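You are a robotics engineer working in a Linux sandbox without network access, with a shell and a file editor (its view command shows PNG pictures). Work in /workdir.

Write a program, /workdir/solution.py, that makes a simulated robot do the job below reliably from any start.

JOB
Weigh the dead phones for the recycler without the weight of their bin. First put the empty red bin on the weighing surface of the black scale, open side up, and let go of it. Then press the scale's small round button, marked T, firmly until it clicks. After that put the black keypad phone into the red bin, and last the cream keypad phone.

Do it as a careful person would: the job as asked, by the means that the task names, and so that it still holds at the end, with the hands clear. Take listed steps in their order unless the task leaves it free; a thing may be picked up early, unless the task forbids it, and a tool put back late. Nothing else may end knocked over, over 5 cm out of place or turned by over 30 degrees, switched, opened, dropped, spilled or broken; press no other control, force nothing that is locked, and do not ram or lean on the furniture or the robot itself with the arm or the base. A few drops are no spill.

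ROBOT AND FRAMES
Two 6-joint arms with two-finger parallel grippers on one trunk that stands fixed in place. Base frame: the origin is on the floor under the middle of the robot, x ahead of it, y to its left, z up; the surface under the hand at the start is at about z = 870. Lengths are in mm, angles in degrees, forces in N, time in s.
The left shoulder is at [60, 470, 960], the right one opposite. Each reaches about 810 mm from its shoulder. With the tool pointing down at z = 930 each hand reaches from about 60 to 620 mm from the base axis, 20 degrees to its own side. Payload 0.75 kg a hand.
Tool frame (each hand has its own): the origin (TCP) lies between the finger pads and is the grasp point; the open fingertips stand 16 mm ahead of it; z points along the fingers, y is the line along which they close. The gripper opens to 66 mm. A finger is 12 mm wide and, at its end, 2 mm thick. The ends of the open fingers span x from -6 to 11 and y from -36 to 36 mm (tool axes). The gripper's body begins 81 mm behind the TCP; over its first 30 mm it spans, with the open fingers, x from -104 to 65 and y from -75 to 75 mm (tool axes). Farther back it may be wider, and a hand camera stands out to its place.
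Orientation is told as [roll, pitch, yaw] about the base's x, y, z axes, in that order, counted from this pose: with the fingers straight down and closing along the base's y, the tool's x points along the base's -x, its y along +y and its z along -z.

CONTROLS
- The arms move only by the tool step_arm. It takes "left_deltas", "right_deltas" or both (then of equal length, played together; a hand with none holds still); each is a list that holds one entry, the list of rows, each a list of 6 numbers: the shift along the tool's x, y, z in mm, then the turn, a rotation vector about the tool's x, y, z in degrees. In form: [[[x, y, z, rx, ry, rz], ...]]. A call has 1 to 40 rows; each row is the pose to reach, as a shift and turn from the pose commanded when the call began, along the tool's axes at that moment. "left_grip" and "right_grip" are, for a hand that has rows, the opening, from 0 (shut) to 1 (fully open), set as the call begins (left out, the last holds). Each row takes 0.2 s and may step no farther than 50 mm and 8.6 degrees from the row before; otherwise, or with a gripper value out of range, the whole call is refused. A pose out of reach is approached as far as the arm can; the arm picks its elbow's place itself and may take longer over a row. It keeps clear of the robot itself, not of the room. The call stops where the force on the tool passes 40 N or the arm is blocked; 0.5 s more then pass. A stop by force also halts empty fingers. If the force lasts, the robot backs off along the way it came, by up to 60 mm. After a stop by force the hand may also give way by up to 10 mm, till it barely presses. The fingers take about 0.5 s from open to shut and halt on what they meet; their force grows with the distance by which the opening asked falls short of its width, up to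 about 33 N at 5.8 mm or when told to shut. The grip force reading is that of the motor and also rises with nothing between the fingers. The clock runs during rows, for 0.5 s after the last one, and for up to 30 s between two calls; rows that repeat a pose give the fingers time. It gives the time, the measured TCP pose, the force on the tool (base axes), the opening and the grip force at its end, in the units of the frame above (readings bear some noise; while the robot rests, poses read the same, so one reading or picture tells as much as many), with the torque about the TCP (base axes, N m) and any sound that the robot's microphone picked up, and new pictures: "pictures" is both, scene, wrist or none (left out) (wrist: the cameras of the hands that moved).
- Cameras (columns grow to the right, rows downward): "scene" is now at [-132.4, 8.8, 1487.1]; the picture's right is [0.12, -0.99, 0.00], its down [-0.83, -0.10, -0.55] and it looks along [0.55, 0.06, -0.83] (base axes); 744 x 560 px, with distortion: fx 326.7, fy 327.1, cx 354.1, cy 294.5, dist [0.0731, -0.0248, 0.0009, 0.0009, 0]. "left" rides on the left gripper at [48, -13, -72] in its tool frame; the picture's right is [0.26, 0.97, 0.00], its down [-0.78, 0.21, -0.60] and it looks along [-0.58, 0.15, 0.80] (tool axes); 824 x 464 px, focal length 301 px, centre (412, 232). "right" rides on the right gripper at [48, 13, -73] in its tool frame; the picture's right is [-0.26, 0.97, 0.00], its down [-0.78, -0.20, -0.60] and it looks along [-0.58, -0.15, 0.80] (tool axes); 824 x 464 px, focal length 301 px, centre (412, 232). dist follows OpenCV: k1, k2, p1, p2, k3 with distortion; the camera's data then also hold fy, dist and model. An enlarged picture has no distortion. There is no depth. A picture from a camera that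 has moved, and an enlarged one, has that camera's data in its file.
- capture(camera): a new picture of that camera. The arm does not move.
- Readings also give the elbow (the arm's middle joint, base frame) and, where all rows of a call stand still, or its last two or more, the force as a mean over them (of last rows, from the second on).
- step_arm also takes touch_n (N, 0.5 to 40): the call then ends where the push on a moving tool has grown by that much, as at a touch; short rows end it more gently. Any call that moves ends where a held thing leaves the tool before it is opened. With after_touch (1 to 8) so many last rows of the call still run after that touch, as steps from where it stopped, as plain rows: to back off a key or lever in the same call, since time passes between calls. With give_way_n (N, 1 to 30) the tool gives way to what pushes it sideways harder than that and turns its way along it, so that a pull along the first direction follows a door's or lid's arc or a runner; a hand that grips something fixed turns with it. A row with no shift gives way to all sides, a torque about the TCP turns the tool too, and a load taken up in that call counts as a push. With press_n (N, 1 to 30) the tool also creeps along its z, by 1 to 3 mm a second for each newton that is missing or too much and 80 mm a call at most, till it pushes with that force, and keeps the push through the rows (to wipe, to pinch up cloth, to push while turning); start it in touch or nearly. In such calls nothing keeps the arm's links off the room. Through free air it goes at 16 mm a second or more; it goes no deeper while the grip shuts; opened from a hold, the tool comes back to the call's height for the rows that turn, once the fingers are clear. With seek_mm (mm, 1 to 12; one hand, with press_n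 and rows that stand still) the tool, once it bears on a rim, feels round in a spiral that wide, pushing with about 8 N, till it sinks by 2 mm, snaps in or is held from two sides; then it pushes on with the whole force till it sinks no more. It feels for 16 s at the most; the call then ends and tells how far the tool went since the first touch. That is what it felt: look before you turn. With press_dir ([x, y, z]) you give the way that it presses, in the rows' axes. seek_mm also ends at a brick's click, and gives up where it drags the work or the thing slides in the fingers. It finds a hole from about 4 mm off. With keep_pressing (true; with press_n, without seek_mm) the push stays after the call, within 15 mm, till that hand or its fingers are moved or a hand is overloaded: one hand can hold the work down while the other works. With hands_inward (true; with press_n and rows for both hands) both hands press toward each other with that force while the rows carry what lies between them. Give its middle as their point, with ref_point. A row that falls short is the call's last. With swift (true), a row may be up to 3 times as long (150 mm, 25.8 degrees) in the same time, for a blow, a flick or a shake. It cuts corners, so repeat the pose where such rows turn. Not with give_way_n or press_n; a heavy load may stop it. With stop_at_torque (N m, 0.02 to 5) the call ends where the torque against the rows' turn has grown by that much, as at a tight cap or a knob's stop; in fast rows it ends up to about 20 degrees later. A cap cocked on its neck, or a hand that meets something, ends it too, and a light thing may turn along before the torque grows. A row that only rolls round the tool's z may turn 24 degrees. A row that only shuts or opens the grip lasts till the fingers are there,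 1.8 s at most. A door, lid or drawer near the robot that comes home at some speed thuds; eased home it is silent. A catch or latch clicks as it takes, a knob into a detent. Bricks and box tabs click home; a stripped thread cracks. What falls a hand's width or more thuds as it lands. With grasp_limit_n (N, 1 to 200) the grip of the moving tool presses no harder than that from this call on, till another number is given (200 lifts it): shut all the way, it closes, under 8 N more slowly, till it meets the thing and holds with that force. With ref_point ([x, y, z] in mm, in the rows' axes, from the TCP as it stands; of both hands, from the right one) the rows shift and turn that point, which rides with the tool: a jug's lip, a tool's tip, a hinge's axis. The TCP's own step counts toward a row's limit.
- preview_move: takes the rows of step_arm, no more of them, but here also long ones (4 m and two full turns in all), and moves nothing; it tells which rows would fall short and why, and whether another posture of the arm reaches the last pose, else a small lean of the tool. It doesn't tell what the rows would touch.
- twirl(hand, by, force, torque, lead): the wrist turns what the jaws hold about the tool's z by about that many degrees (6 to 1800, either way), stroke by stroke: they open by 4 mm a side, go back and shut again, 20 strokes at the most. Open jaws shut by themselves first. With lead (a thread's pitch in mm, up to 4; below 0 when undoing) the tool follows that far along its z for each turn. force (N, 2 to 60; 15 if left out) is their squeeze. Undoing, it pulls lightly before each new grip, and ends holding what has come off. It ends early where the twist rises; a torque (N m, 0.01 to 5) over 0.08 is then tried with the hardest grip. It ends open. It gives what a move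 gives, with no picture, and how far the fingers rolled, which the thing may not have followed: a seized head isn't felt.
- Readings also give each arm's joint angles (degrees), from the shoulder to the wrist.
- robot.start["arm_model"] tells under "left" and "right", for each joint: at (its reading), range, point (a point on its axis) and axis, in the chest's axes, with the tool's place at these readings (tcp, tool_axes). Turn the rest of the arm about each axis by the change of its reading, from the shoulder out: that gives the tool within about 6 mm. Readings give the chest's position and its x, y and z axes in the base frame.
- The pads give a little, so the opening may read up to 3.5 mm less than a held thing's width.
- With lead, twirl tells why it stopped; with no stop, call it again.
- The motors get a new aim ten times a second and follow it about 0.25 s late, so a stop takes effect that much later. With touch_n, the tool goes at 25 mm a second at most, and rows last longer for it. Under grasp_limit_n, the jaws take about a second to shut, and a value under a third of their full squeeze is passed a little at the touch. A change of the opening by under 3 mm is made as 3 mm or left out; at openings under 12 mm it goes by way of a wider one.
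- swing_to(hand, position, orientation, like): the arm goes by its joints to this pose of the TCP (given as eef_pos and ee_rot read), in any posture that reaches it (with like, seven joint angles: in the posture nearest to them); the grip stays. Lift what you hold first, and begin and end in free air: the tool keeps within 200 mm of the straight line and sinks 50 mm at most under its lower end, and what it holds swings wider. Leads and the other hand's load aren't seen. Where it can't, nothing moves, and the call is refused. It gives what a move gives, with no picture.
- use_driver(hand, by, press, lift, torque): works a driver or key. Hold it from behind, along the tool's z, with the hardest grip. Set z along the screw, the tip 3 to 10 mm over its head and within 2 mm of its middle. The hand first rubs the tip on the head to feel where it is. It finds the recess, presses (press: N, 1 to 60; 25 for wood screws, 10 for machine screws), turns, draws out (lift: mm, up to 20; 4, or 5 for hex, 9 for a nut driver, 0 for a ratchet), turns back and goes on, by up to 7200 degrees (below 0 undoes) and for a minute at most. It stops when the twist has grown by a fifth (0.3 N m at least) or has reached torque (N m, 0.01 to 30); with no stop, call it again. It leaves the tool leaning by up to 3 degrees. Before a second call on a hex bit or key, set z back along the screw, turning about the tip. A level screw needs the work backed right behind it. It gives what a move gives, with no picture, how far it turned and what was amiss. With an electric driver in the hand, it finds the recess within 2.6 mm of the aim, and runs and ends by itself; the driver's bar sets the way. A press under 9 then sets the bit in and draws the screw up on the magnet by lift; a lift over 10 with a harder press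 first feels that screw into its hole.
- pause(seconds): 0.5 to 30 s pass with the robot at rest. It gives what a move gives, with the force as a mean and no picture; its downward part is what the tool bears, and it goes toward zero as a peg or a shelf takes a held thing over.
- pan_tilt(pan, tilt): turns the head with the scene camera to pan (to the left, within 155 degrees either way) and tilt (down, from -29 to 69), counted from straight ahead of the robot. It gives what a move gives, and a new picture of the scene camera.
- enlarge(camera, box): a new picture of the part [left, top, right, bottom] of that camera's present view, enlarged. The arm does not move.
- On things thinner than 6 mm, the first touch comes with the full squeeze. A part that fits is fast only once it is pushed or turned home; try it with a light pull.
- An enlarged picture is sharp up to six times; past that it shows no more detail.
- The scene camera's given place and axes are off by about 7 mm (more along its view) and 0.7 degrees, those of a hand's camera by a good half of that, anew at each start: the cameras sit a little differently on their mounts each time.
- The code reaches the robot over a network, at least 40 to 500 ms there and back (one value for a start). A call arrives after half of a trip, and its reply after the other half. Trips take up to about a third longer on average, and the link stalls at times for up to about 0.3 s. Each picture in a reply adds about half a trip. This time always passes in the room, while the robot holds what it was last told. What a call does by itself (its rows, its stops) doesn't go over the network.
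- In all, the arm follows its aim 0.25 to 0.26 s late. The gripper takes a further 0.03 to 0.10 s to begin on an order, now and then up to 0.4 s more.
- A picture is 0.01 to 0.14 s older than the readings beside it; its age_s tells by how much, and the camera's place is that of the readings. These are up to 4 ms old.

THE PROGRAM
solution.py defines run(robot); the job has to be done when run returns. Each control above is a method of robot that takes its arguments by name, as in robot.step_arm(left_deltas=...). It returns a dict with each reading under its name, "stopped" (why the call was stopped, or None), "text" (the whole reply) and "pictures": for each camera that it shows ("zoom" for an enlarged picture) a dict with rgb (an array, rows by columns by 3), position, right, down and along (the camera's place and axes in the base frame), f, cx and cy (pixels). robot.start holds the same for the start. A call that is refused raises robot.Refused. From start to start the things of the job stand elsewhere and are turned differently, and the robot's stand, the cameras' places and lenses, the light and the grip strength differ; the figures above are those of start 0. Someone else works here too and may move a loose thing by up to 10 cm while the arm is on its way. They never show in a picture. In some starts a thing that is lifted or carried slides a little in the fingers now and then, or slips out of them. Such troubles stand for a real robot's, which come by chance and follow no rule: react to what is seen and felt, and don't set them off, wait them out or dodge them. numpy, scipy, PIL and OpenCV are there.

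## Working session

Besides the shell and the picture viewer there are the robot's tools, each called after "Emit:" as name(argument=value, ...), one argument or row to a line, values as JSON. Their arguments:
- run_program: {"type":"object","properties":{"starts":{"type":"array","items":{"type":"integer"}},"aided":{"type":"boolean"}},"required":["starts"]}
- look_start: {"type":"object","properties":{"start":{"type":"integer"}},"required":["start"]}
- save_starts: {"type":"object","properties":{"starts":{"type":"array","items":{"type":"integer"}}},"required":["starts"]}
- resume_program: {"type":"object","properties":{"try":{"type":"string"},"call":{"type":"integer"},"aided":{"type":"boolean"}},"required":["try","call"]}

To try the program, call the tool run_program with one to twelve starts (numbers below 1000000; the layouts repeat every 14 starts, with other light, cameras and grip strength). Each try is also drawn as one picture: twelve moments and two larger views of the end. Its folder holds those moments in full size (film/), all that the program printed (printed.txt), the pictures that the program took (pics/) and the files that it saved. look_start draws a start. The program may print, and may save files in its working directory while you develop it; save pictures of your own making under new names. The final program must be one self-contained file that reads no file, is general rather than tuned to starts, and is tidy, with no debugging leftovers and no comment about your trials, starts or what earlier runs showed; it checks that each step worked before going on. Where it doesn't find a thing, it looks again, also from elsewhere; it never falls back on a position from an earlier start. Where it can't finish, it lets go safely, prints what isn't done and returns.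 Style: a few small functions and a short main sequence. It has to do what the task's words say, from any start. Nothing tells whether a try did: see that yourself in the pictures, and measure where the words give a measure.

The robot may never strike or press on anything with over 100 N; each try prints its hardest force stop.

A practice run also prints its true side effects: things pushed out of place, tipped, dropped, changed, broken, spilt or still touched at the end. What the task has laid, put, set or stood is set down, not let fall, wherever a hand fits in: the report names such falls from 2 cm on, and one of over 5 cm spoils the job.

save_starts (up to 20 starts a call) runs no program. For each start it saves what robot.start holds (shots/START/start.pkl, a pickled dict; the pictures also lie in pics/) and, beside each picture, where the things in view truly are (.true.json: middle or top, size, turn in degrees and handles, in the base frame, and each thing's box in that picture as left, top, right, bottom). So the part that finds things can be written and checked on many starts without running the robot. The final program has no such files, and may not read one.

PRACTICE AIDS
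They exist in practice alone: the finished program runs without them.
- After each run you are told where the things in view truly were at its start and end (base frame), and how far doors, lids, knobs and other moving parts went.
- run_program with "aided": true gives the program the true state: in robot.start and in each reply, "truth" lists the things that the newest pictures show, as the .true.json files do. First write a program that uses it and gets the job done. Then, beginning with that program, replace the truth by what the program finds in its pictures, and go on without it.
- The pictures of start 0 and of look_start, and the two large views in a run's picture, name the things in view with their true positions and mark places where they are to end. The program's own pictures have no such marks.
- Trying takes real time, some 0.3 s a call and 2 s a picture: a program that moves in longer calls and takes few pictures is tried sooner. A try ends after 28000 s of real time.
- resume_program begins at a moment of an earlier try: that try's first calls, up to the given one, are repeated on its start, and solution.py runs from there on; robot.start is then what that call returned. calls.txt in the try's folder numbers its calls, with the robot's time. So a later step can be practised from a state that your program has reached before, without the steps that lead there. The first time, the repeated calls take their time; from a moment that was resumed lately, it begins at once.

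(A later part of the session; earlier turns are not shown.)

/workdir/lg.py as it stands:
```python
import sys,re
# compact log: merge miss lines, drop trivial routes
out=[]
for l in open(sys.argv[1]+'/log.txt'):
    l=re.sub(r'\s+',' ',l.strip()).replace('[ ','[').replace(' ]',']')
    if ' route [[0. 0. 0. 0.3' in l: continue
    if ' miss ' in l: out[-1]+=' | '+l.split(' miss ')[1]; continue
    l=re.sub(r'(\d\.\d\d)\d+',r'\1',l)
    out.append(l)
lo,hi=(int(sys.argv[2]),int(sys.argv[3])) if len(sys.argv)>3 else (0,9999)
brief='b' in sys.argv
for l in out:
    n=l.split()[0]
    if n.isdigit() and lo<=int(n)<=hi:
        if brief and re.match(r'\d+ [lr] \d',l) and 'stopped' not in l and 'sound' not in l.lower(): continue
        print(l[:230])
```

View /workdir/v/a.jpg

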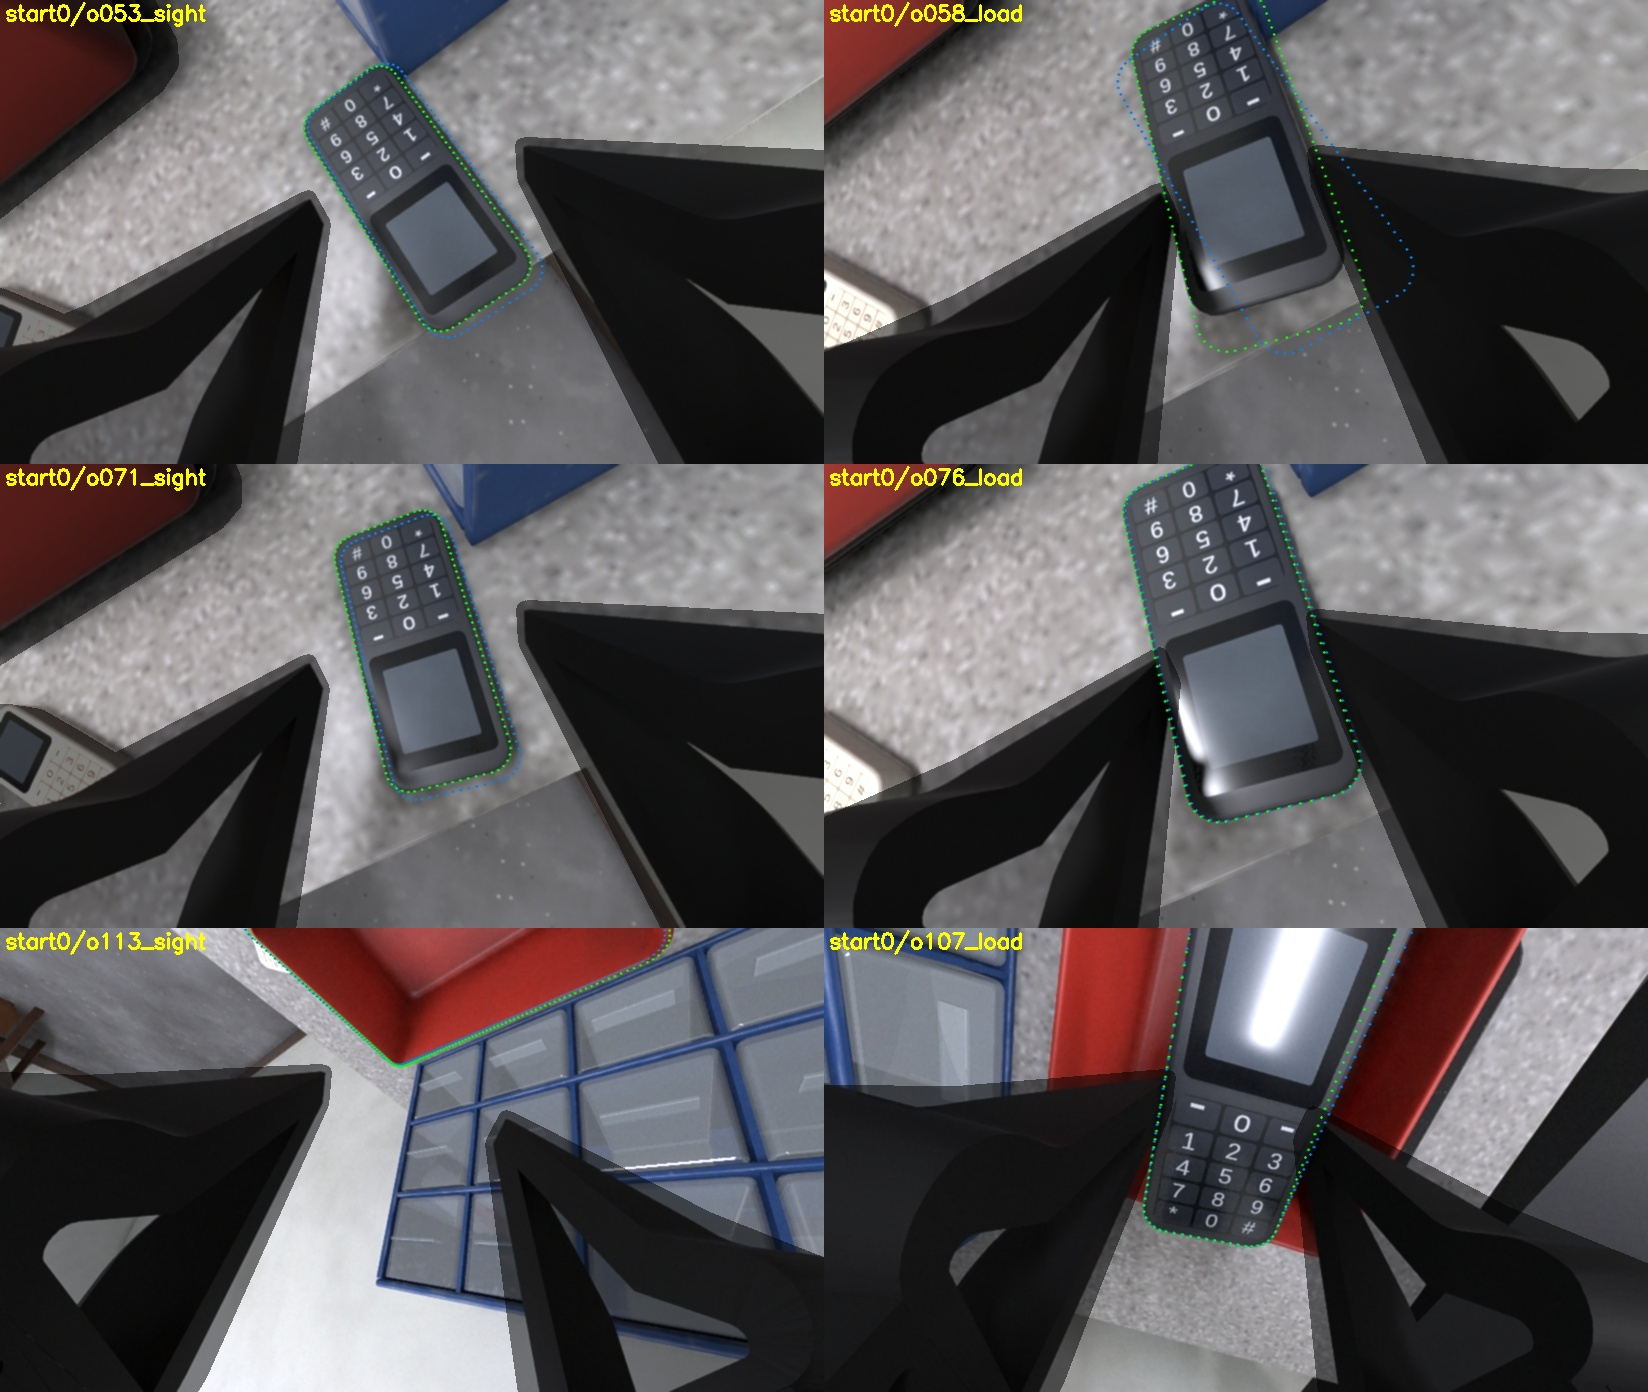

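```bash
cd /workdir; python lg.py runs/008_start4 44 204 | cut -c1-170 | grep -v "confirm\|SURVEY"
```

```text
44 r 1 t 101.8 [378.6, -8.2, 909.4] F [-3.5, 0.3, 39.6] o 0.0 | [3.7 4. 38.] [2.1 -2.3 0.8]
45 r 1 t 103.2 [379.4, -7.7, 910.7] F [-3.6, -8.3, -2.0] o 0.0 stopped in row 1 (right hand): the force on the tool passed its limit at 50 N (the readings are from after 
46 r 18 t 107.7 [380.0, -8.3, 1019.3] F [-7.4, -14.4, -8.3] o 0.0 | [0.5 -0.7 -4.1] [-0.4 0.2 -0.]
47 r 25 t 113.7 [251.5, -430.7, 1084.5] F [10.4, 4.1, 5.2] o 0.0 | [-2.1 -1.7 1.6] [0.9 -0.7 0.6]
50 r 3 t 120.2 [251.0, -431.1, 1084.0] F [6.3, 2.9, 3.4] o 0.0
51 r 26 t 126.4 [320.3, 39.3, 1034.0] F [-7.6, -23.0, -8.4] o 0.0 | [-5.1 2.6 2.2] [-0.1 -0.5 -0.3]
54 sight right display moved [5. -4.4 4.1 -1.1 -0.4 -0.2] score 0.77 fit 1.00 prior [6. -10.9 -1.9] [-0.3 -0.8 -4.3]
55 r 10 t 133.2 [377.7, -11.4, 1026.7] F [-11.7, -19.7, -8.0] o 0.0 | [-1.6 3.1 -0.4] [0.3 -0. 0.3]
56 r 11 t 136.4 [379.6, -14.9, 932.8] F [0.9, 3.2, 5.4] o 0.0 | [0.3 -0.7 0.7] [-0. -0.2 -0.3]
57 sight right display moved [-5.5 2.9 -3. 0.8 0.5 -0.1] score 0.66 fit 0.98 prior [1.9 -8. -5.6] [-0.1 -0.4 -3.2]
58 r 3 t 138.8 [374.1, -10.4, 917.9] F [1.5, 2.3, 6.6] o 0.0 | [-1. 0.7 -1.3] [0.1 -0.2 0.3]
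59 r 2 t 140.2 [373.6, -11.2, 911.6] F [-3.7, -5.4, 3.3] o 0.0 | [-1.6 -0.1 -0.6] [-0.1 0.3 0.1]
60 r 1 t 141.4 [374.5, -10.5, 909.2] F [2.3, 7.0, 13.7] o 0.0 heard: click | [-0.7 0.6 5.] [0.2 0.2 0.2]
61 r 1 t 142.6 [374.8, -13.7, 914.8] F [0.0, -0.3, -6.6] o 0.0 | [-0.5 -2.9 -7.4] [-1.1 0.5 -0.1]
62 r 17 t 147.0 [374.6, -13.3, 1013.0] F [-7.0, -11.7, -9.2] o 0.0 | [-0.3 0.4 -11.2] [-0.9 0.9 0.1]
63 r 24 t 152.8 [252.3, -429.5, 1087.5] F [10.8, 3.8, 5.1] o 0.0 | [-0.9 -0.7 3.9] [1.1 -0.7 0.2]
65 relay 113.05 87.52 28.43
65 PLAN black phone right 88 hold [-7.4 0. 6. 23.5 36.9 -5.1] counter [-199.4 141.7 8.9 -156.4 9.2 0.]
66 r 3 t 169.3 [251.2, -430.3, 1087.6] F [6.9, -0.9, 3.0] o 65.9
67 r 40 t 178.3 [451.0, -168.9, 1028.8] F [0.3, 2.1, 5.9] o 65.9
68 r 10 t 181.3 [472.9, -145.0, 1018.5] F [-3.0, -1.1, 4.5] o 65.9 | [-4.4 4. 0.6] [0.3 0.2 0.]
71 sight right black phone moved [-7.6 1.8 8.2 0.3 1.1 -0.3] score 0.65 fit 0.86 prior [6.3 -11.2 -2.6] [-0. -0.8 -4.]
72 r 9 t 187.7 [550.9, -138.9, 1026.3] F [-15.8, -12.5, -5.7] o 65.9 | [0.3 0.2 1.9] [0.2 0.1 0.2]
73 r 12 t 191.0 [549.3, -136.2, 925.8] F [2.6, 1.5, 6.5] o 65.9 | [-1.3 2.8 0.4] [-0.1 -0.1 0.]
74 sight right black phone moved [5.1 -6. -5.3 -0.4 0.9 -0.2] score 0.70 fit 1.00 prior [2.1 -6.8 -9.4] [0. 0.3 -4.3]
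75 r 3 t 193.5 [546.1, -128.8, 910.3] F [3.2, 2.1, 6.1] o 65.9 | [-0.7 3. 0.3] [0.3 -0.1 0.4]
76 r 5 t 195.5 [546.4, -130.9, 892.3] F [2.1, 3.7, 7.2] o 65.9 | [-0.4 0.9 2.3] [0.1 -0.4 0.4]
77 r 3 t 197.3 [546.8, -130.5, 892.8] F [-5.2, -4.1, 5.4] o 47.2
78 r 5 t 199.2 [545.0, -132.0, 898.5] F [-0.2, -0.5, -9.8] o 47.2 | [-2. -1.6 -12.6] [-0.6 1.1 0.1]
79 load right black phone moved [-3. -4.4 -1. 11.9 1.3 -0.4] score 0.54 fit 0.18 prior [5.7 -14.1 -4.3] [0.1 1.2 -3.9]
80 r 19 t 204.9 [547.3, -135.2, 1019.6] F [0.3, 0.1, -9.3] o 46.1 | [2.4 -3.4 0.4] [-0.2 -0.2 -0.8]
80 release [-0.2 -0.4 -156.4 -0. 0.] 66.24
80 route [[-78.3 -3.2 7.8 0.1 -4.2 -18.8 11.9 0.1]] 0.54 [0.5 0.]
81 r 40 t 215.7 [473.8, -123.2, 1032.7] F [-12.2, -18.4, -6.7] o 46.1
82 r 40 t 224.7 [479.8, -128.0, 1027.2] F [-22.8, -9.9, -8.2] o 46.1
83 r 21 t 229.9 [456.7, -123.2, 1018.5] F [15.2, 9.7, 0.3] o 46.1 | [-0.6 -3.2 -0.6] [-0.4 -0.1 0.1]
84 load right black phone moved [-6. -5.4 -0.9 8.6 -0.2 -0.1] score 0.43 fit 0.15 prior [5.7 -14.1 -4.3] [0.1 1.2 -3.9]
85 r 3 t 232.4 [456.7, -118.7, 1009.3] F [2.2, 0.4, 6.7] o 46.1 | [-0.6 1.4 5.3] [0.1 -0.6 0.4]
86 r 21 t 237.6 [457.5, -116.5, 896.9] F [2.0, 3.0, 8.9] o 46.1 | [0.2 3.7 6.2] [0.7 -0.5 0.1]
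87 r 3 t 239.3 [456.0, -118.3, 891.3] F [2.3, 2.1, 6.1] o 58.0
88 r 20 t 244.3 [456.8, -118.4, 1019.4] F [1.5, 0.4, -9.1] o 58.0 | [0.8 -0.1 0.4] [-0. 0.1 -0.]
89 r 37 t 252.7 [252.2, -428.4, 1086.7] F [8.8, 3.7, 6.9] o 58.0 | [-0.9 -2.8 1.2] [0.2 -1.4 -0.]
91 relay 76.45 29.60 23.65
91 PLAN black phone right 30 hold [-8.5 0. 4.2 -0.2 -41.5 -0.] counter [-198.6 154.6 6.3 48.9 -6.6 0.]
92 r 3 t 275.0 [252.5, -429.2, 1086.6] F [8.2, 3.0, 7.4] o 65.9
93 r 18 t 279.6 [386.5, -180.8, 1023.3] F [-9.9, -7.1, -2.7] o 65.9 | [-4. 4.6 -0.9] [0.3 0.6 0.3]
96 sight right black phone moved [-7.5 -10.5 -1.4 -0.8 -0.1 -0.3] score 0.72 fit 0.99 prior [5.7 -14.1 -4.3] [0.1 1.2 -3.9]
97 r 11 t 286.4 [454.0, -122.4, 1021.1] F [-11.6, -10.4, -3.8] o 65.9 | [-2.3 1.6 -1.5] [-0.1 0.2 0.2]
98 r 11 t 289.6 [456.7, -123.7, 923.4] F [0.8, 0.7, 6.8] o 65.9 | [0.3 0.4 -0.2] [0.4 0.4 0.1]
99 sight right black phone moved [2.8 6.7 -1.9 0.5 -0.1 0.2] score 0.73 fit 0.98 prior [4.2 -2.9 -2.7] [0.2 1.5 -3.2]
100 r 3 t 292.3 [453.0, -116.7, 911.4] F [2.3, 0.9, 7.0] o 65.9 | [-0.2 1. -0.1] [-0.1 -0.3 -0.3]
101 r 5 t 294.3 [452.5, -116.6, 890.4] F [0.0, -0.3, 6.5] o 65.9 | [-0.8 1.1 0.7] [-0.1 -0.1 0.5]
102 r 3 t 296.1 [453.3, -117.0, 889.9] F [-1.6, -1.3, 2.6] o 46.1
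103 r 5 t 298.0 [452.6, -117.4, 899.1] F [-0.2, 1.0, -10.8] o 46.1 | [-0.9 -0.6 -8.9] [-0.7 0.8 0.2]
104 load right black phone moved [-0.9 1.2 1.1 1.6 -0.9 -0.4] score 0.49 fit 0.73 prior [7.3 -9.2 -0.7] [-0. 1.5 -3.6]
105 r 19 t 303.6 [452.7, -118.6, 1020.3] F [0.5, 1.5, -8.8] o 46.1 | [0.1 -1.2 -0.4] [-0.1 0.1 0.1]
105 release [-0.5 0.3 48.8 -2.2 0.1] 6.13
106 r 18 t 308.8 [323.2, 171.3, 1020.7] F [-7.1, -25.7, -6.4] o 46.1 | [-0.6 -0.2 1.7] [-0.2 -0.4 -0.2]
107 load right black phone moved [-0.2 -0.6 -3. -0.9 4.9 0.3] score 0.45 fit 0.91 prior [7.3 -9.2 -0.7] [-0. 1.5 -3.6]
108 r 3 t 311.2 [322.2, 171.5, 1000.7] F [-2.4, -10.8, 0.9] o 46.1 | [-0.7 -0.5 -3.6] [-0.2 0.3 0.3]
109 r 20 t 316.2 [322.9, 174.5, 897.4] F [-3.1, -8.6, 5.9] o 46.1 | [0.2 2. 7.3] [0.7 -0.9 0.3]
110 r 3 t 317.8 [322.7, 174.2, 894.5] F [-5.6, -19.2, 4.5] o 58.0
111 r 19 t 322.6 [321.7, 175.3, 1014.8] F [-0.7, -1.6, -7.7] o 58.0 | [-0.9 2. -4.1] [-0.4 -0.1 0.1]
112 r 33 t 330.1 [249.6, -432.1, 1086.6] F [1.6, 2.2, -8.4] o 58.0 | [-1.7 -1.2 4.7] [1.3 -2. 0.1]
114 PLAN black phone left 29 hold [1.1 0. 3.3 -0.2 -21.3 -0.7] bin [-8.1 -11.3 10.5 131.1 5.4 0.]
115 l 3 t 340.8 [246.6, 447.0, 1082.3] F [2.8, 1.5, 1.5] o 65.9
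116 l 19 t 345.6 [294.2, 124.4, 1019.9] F [-6.0, 15.4, -5.3] o 65.9 | [-0.4 -5.4 -0.9] [0.1 -0.7 -0.4]
119 sight left black phone moved [-7. -7.7 -0.1 -1.1 -1.1 -1.1] score 0.76 fit 1.00 prior [9.1 -5.5 0.7] [-0.2 -0.7 0.9]
120 l 8 t 351.8 [337.3, 167.8, 1013.3] F [8.8, -16.3, 2.6] o 65.9 | [-1.6 -3.8 -6.1] [0.4 0.8 -0.1]
121 l 11 t 354.9 [338.8, 170.8, 921.9] F [0.0, -2.3, 5.9] o 65.9 | [0.2 -0.9 1.5] [-0.2 -0.1 0.1]
122 sight left black phone moved [3.3 1.2 0.4 -0.2 0.4 0.] score 0.75 fit 1.00 prior [12.6 4.2 2.1] [-0.3 0.9 2.]
123 l 3 t 357.4 [339.7, 175.5, 910.3] F [0.5, -2.3, 6.1] o 65.9 | [-0.4 0.4 -0.5] [0.1 -0.4 -0.4]
124 l 5 t 359.4 [340.3, 175.7, 889.3] F [0.4, -1.6, 6.4] o 65.9 | [0.1 0.6 1.3] [0.1 0.1 -0.]
125 l 3 t 361.2 [340.6, 175.5, 888.9] F [-2.0, -1.1, 7.7] o 46.1
126 l 5 t 363.2 [340.8, 175.8, 905.4] F [1.2, -0.7, -11.2] o 46.1 | [0. 0.3 -1.5] [-0.2 0.5 0.6]
127 load left black phone moved [0.2 0.2 0.3 -0.1 0.2 -0.1] score 0.73 fit 0.99 prior [11.1 0.8 1.7] [-0.1 0.6 2.2]
128 l 18 t 368.6 [341.3, 176.0, 1020.1] F [0.9, -2.2, -9.4] o 46.1 | [0.5 0.2 0.3] [-0. -0. -0.1]
129 l 27 t 375.1 [446.5, 76.1, 1064.3] F [-16.8, 16.0, -11.0] o 46.1 | [-1.2 -0.9 -1.8] [0.2 0.5 0.3]
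130 load left black phone moved [0. 0.1 -0.1 0.1 -0.1 0.1] score 0.50 fit 0.96 prior [11.1 0.8 1.7] [-0.1 0.6 2.2]
130 sight left bin moved [-2.3 -5. 3.6 0.6 0.6 -0.5] score 0.56 fit 1.00 prior [11.1 0.8 1.7] [-0.1 0.6 2.2]
130 release [-0.1 -0.1 131. 6.6 0.2] 13.97
131 l 6 t 378.9 [487.4, 52.1, 1018.7] F [-11.3, 9.7, -2.7] o 46.1 | [-0.8 0.6 -4.5] [0.7 0.6 -0.2]
132 load left black phone moved [0. -0.1 -5. -0. 0.7 -0.7] score 0.48 fit 0.97 prior [10.8 -2.3 -1.8] [-0.6 1.2 1.5]
132 sight left bin moved [-2.3 -1.9 -2.6 0.4 0.5 -0.2] score 0.60 fit 0.86 prior [10.8 -2.3 -1.8] [-0.6 1.2 1.5]
133 l 3 t 381.6 [489.7, 51.3, 1007.5] F [-11.5, 11.9, -5.0] o 46.1 | [-0. -1. 1.8] [-0.4 -0.4 -0.2]
134 l 16 t 385.8 [491.3, 47.4, 922.9] F [-6.4, 6.2, 0.0] o 46.1 | [0.1 -3.3 3.] [-0.2 -0.5 0.1]
135 l 3 t 387.5 [490.8, 46.9, 922.9] F [-3.3, 4.3, 0.7] o 58.0
136 l 15 t 391.5 [488.5, 47.6, 1017.9] F [0.1, -0.9, -7.3] o 58.0 | [-0.6 -1.1 -2.8] [0.3 0.5 0.1]
137 l 8 t 394.1 [458.8, 66.6, 1130.9] F [3.3, -2.6, -4.9] o 58.0 | [0.2 1.5 2.8] [-0.3 -0.1 0.4]
138 sight left bin moved [-1. 1.4 0. -0.2 0.2 0.3] score 0.86 fit 1.00 prior [9.4 -3.8 0.7] [-0.8 1.7 1.1]
138 in bin black phone 174 992 174
139 l 24 t 400.8 [247.2, 446.8, 1077.8] F [10.0, -2.7, 4.5] o 58.0 | [-2.3 3.3 -2.5] [-0.8 -1.1 -0.3]
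141 PLAN cream phone left 41 hold [8.3 0. 4.6 179.8 -22.9 -5.1] bin [-0. -17.6 22.3 0.5 -6.8 0.]
142 l 3 t 410.2 [246.8, 446.7, 1077.7] F [9.2, 1.3, 3.9] o 55.1
143 l 29 t 416.9 [260.8, -78.6, 1024.5] F [-3.9, 24.4, -7.1] o 55.1 | [-8.9 -3.5 4.4] [-0. -0.7 0.1]
146 sight left cream phone moved [0.6 6.7 -3.7 -0.5 -0.1 0.5] score 0.75 fit 0.96 prior [9.2 -3.6 0.9] [-0.6 1.9 1.4]
147 l 9 t 423.4 [325.1, -92.5, 1014.7] F [0.1, -5.4, 7.1] o 55.1 | [-4.3 -2.9 -0.9] [-0.2 -0.2 -0.5]
148 l 12 t 426.8 [329.5, -94.9, 917.4] F [0.3, -3.7, 6.1] o 55.1 | [-1.1 -2.1 1.8] [-0.6 0.1 0.6]
149 sight left cream phone moved [-0.5 -1.3 2.5 0.1 -0.4 -0.2] score 0.85 fit 0.91 prior [9.5 1.2 4.6] [-0. 1.8 1.9]
150 l 3 t 429.3 [332.2, -90.9, 904.6] F [-8.7, 24.9, -1.9] o 55.1 | [0.6 1.1 -3.7] [0.6 0.2 -0.2]
151 l 4 t 431.1 [330.6, -92.8, 889.3] F [-5.6, 17.0, 1.3] o 55.1 | [-1. -0.6 0.3] [0.1 -0.2 -0.4]
152 l 3 t 432.9 [330.6, -93.2, 889.2] F [-8.2, 28.0, -0.6] o 35.6
153 l 5 t 434.8 [328.8, -90.3, 890.2] F [11.5, -33.1, -2.0] o 35.6 | [-1.8 3.2 -17.] [2. 0.5 -0.1]
154 load left cream phone moved [-0.6 0.9 -0.5 -0.9 -0. 0.4] score 0.85 fit 0.85 prior [8.7 -0. 2.] [-0.2 1.4 1.8]
155 l 20 t 439.4 [326.8, -88.4, 965.5] F [-2.7, 6.3, -2.0] o 0.0 stopped in row 11 (left hand): the held thing left the tool; the commanded pose is now the measured one
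156 l 9 t 442.2 [326.9, -86.7, 1033.5] F [7.3, -23.2, 2.6] o 0.0 | [0.8 -0.1 15.3] [-2.1 -1. -0.]
157 l 29 t 449.0 [243.8, 444.3, 1073.2] F [0.9, -2.0, -7.3] o 0.0 | [-6.6 4.1 -5.9] [-1.2 0.2 0.1]
159 PLAN cream phone left 14 hold [6.1 0. 3.1 -180. -23.3 -0.] bin [-13.2 8.9 18.1 -64.1 -1.3 0.]
160 l 3 t 459.3 [243.9, 444.8, 1073.3] F [4.2, -1.1, -2.8] o 55.4
161 l 28 t 465.9 [251.2, -67.4, 1028.8] F [-5.7, 23.4, -6.5] o 55.4 | [-8.2 -3.7 9.5] [-0.9 -1.2 0.4]
164 sight left cream phone moved [0.5 1.7 -1.3 -0.3 -0.1 0.1] score 0.79 fit 0.96 prior [8.7 -0. 2.] [-0.2 1.4 1.8]
165 l 9 t 472.4 [314.3, -81.7, 1015.0] F [-0.2, -1.5, 5.2] o 55.4 | [-5.4 -2. -2.7] [0. -0. -0.4]
166 l 11 t 475.6 [322.3, -82.9, 917.3] F [-9.2, 26.1, -3.2] o 55.4 | [1.4 -0.4 0.] [-0.5 0.1 0.8]
167 sight left cream phone moved [-0.1 -1.3 0.7 -0.1 -0.2 0.] score 0.80 fit 0.92 prior [9.4 0.9 3.2] [-0.1 1.3 2.1]
168 l 2 t 477.9 [322.1, -82.8, 912.5] F [1.7, -5.6, 6.1] o 55.4 | [0.7 -1.5 4.5] [-0.1 -0.2 -0.5]
169 l 6 t 480.1 [322.0, -80.7, 885.9] F [-2.1, 4.0, 9.7] o 55.8 | [0.7 0.8 -1.2] [0.4 -0.5 -0.3]
170 l 3 t 481.9 [322.0, -80.4, 886.0] F [-0.7, -0.8, 7.3] o 34.9
171 l 5 t 483.9 [322.0, -79.3, 896.3] F [-1.7, 5.9, -7.5] o 34.9 | [-0. 1.3 -7.7] [0.8 0.1 0.1]
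172 load left cream phone moved [-0.1 -1.2 0. -0.5 -0.1 -0.2] score 0.82 fit 0.80 prior [8.8 -0.3 2.4] [-0.2 1.1 2.2]
173 l 19 t 488.3 [320.6, -77.1, 953.5] F [0.4, -0.1, -0.7] o 0.0 stopped in row 10 (left hand): the held thing left the tool; the commanded pose is now the measured one
174 l 11 t 491.5 [319.2, -76.6, 1013.3] F [0.5, -2.7, -8.1] o 0.0 | [-1. -0.8 -5.3] [0.5 0.5 -0.3]
175 l 29 t 498.3 [248.4, 442.7, 1079.5] F [3.0, -1.8, -7.9] o 0.0 | [-1.6 2.2 0.7] [-1.5 -1.3 0.1]
177 PLAN cream phone left 19 hold [5.2 0. 3.5 180. -25.3 -0.9] bin [-14.1 9.6 18.3 -60.7 -1.6 0.]
178 l 3 t 510.0 [248.0, 442.9, 1080.1] F [4.3, -2.9, -5.2] o 55.8
179 l 28 t 516.6 [239.1, -74.8, 1022.5] F [-3.3, 23.6, -8.2] o 55.8 | [-10.5 -2.5 3.9] [-0.5 -1.1 0.2]
182 sight left cream phone moved [-0.4 1.4 -1.4 0.8 0.4 0.2] score 0.80 fit 0.97 prior [8.8 -0.3 2.4] [-0.2 1.1 2.2]
183 l 9 t 523.1 [312.9, -87.3, 1017.7] F [-7.8, 22.0, -6.0] o 55.8 | [-3.6 -6.7 1.6] [-0.4 -0.3 -0.5]
184 l 12 t 526.5 [318.4, -80.0, 914.7] F [-6.5, 20.7, -1.4] o 55.8 | [0.6 4.1 -1.2] [0.4 0.1 0.9]
185 sight left cream phone moved [-0.3 -1.8 1.9 -0.1 -0.5 -0.3] score 0.85 fit 0.92 prior [9.7 1.9 4.4] [0. 1.5 1.3]
186 l 2 t 528.7 [319.3, -84.9, 907.6] F [0.6, -4.5, 4.9] o 55.8 | [0.7 -2.6 -0.3] [-0.4 -0.1 -0.4]
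187 l 5 t 530.7 [318.9, -80.5, 886.6] F [1.0, -2.5, 6.1] o 55.8 | [0.2 2. -0.8] [0.2 0. -0.1]
188 l 3 t 532.5 [319.2, -80.2, 886.4] F [-8.5, 24.8, 2.0] o 34.9
189 l 5 t 534.5 [318.4, -79.8, 900.9] F [-3.4, 10.9, -6.2] o 34.9 | [-0.9 0.6 -3.5] [0.8 0.4 -0.1]
190 load left cream phone moved [-0.5 -2.4 -0. -1.2 -0.1 -0.4] score 0.82 fit 0.79 prior [9. 0.3 2.5] [-0.3 1.1 1.4]
191 l 18 t 540.0 [314.7, -76.8, 1006.8] F [6.9, -26.4, 3.6] o 34.9 | [-2.4 -0.2 -11.5] [1. 0.2 -0.2]
192 l 15 t 544.2 [453.1, 96.3, 1060.3] F [-16.5, 12.2, -9.2] o 34.9 | [0.5 3.4 2.8] [-0.7 0.1 0.3]
193 load left cream phone moved [0.1 -0.1 0. 0.1 -0. -0.2] score 0.64 fit 0.71 prior [9. 0.3 2.5] [-0.3 1.1 1.4]
193 sight left bin moved [-1.8 -7.8 2.2 0.5 0.8 -0.9] score 0.63 fit 0.91 prior [9. 0.3 2.5] [-0.3 1.1 1.4]
193 release [-0.1 0.1 -60.8 -2. 0.] 3.69
194 l 6 t 547.8 [492.1, 38.1, 1019.8] F [-15.9, 17.0, -6.9] o 34.9 | [0.3 -1.2 -1.5] [-0.2 -0.1 0.3]
195 load left cream phone moved [-0. 0.1 0. -0.1 0.1 0.1] score 0.61 fit 0.79 prior [9.8 -4.6 -0.2] [-1.2 1.9 0.8]
195 sight left bin moved [-1.1 0.9 -1. -0.2 0.1 0.5] score 0.59 fit 0.94 prior [9.8 -4.6 -0.2] [-1.2 1.9 0.8]
196 l 3 t 550.5 [492.2, 38.1, 1008.4] F [-7.0, 5.1, 0.3] o 34.9 | [-0.9 -1. 2.9] [-0.3 -0.1 -0.1]
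197 l 16 t 554.7 [493.7, 38.4, 923.9] F [9.3, -6.6, 12.7] o 34.9 | [0. -0. 1.] [-0.2 0. 0.]
198 l 3 t 556.4 [492.7, 37.2, 924.1] F [-7.0, 6.6, 4.6] o 47.2
199 l 15 t 560.4 [493.0, 38.9, 1021.7] F [7.3, -6.8, -4.5] o 47.2 | [1.3 0.8 1.3] [0.2 -0.2 0.1]
200 l 8 t 563.0 [459.5, 68.2, 1129.6] F [2.4, -2.1, -7.8] o 47.2 | [0.5 2.3 1.5] [-0.2 -0.1 0.1]
201 sight left bin moved [-0.3 2.6 0.1 -0.3 -0.1 0.3] score 0.83 fit 1.00 prior [9. -4.7 0.8] [-0.7 2. 1.]
201 in bin cream phone 271 1093 444
202 l 24 t 569.8 [247.3, 445.5, 1079.2] F [9.4, -1.8, 4.4] o 47.2 | [-3.3 2.3 -1.2] [-1.1 -0.4 -0.1]
```

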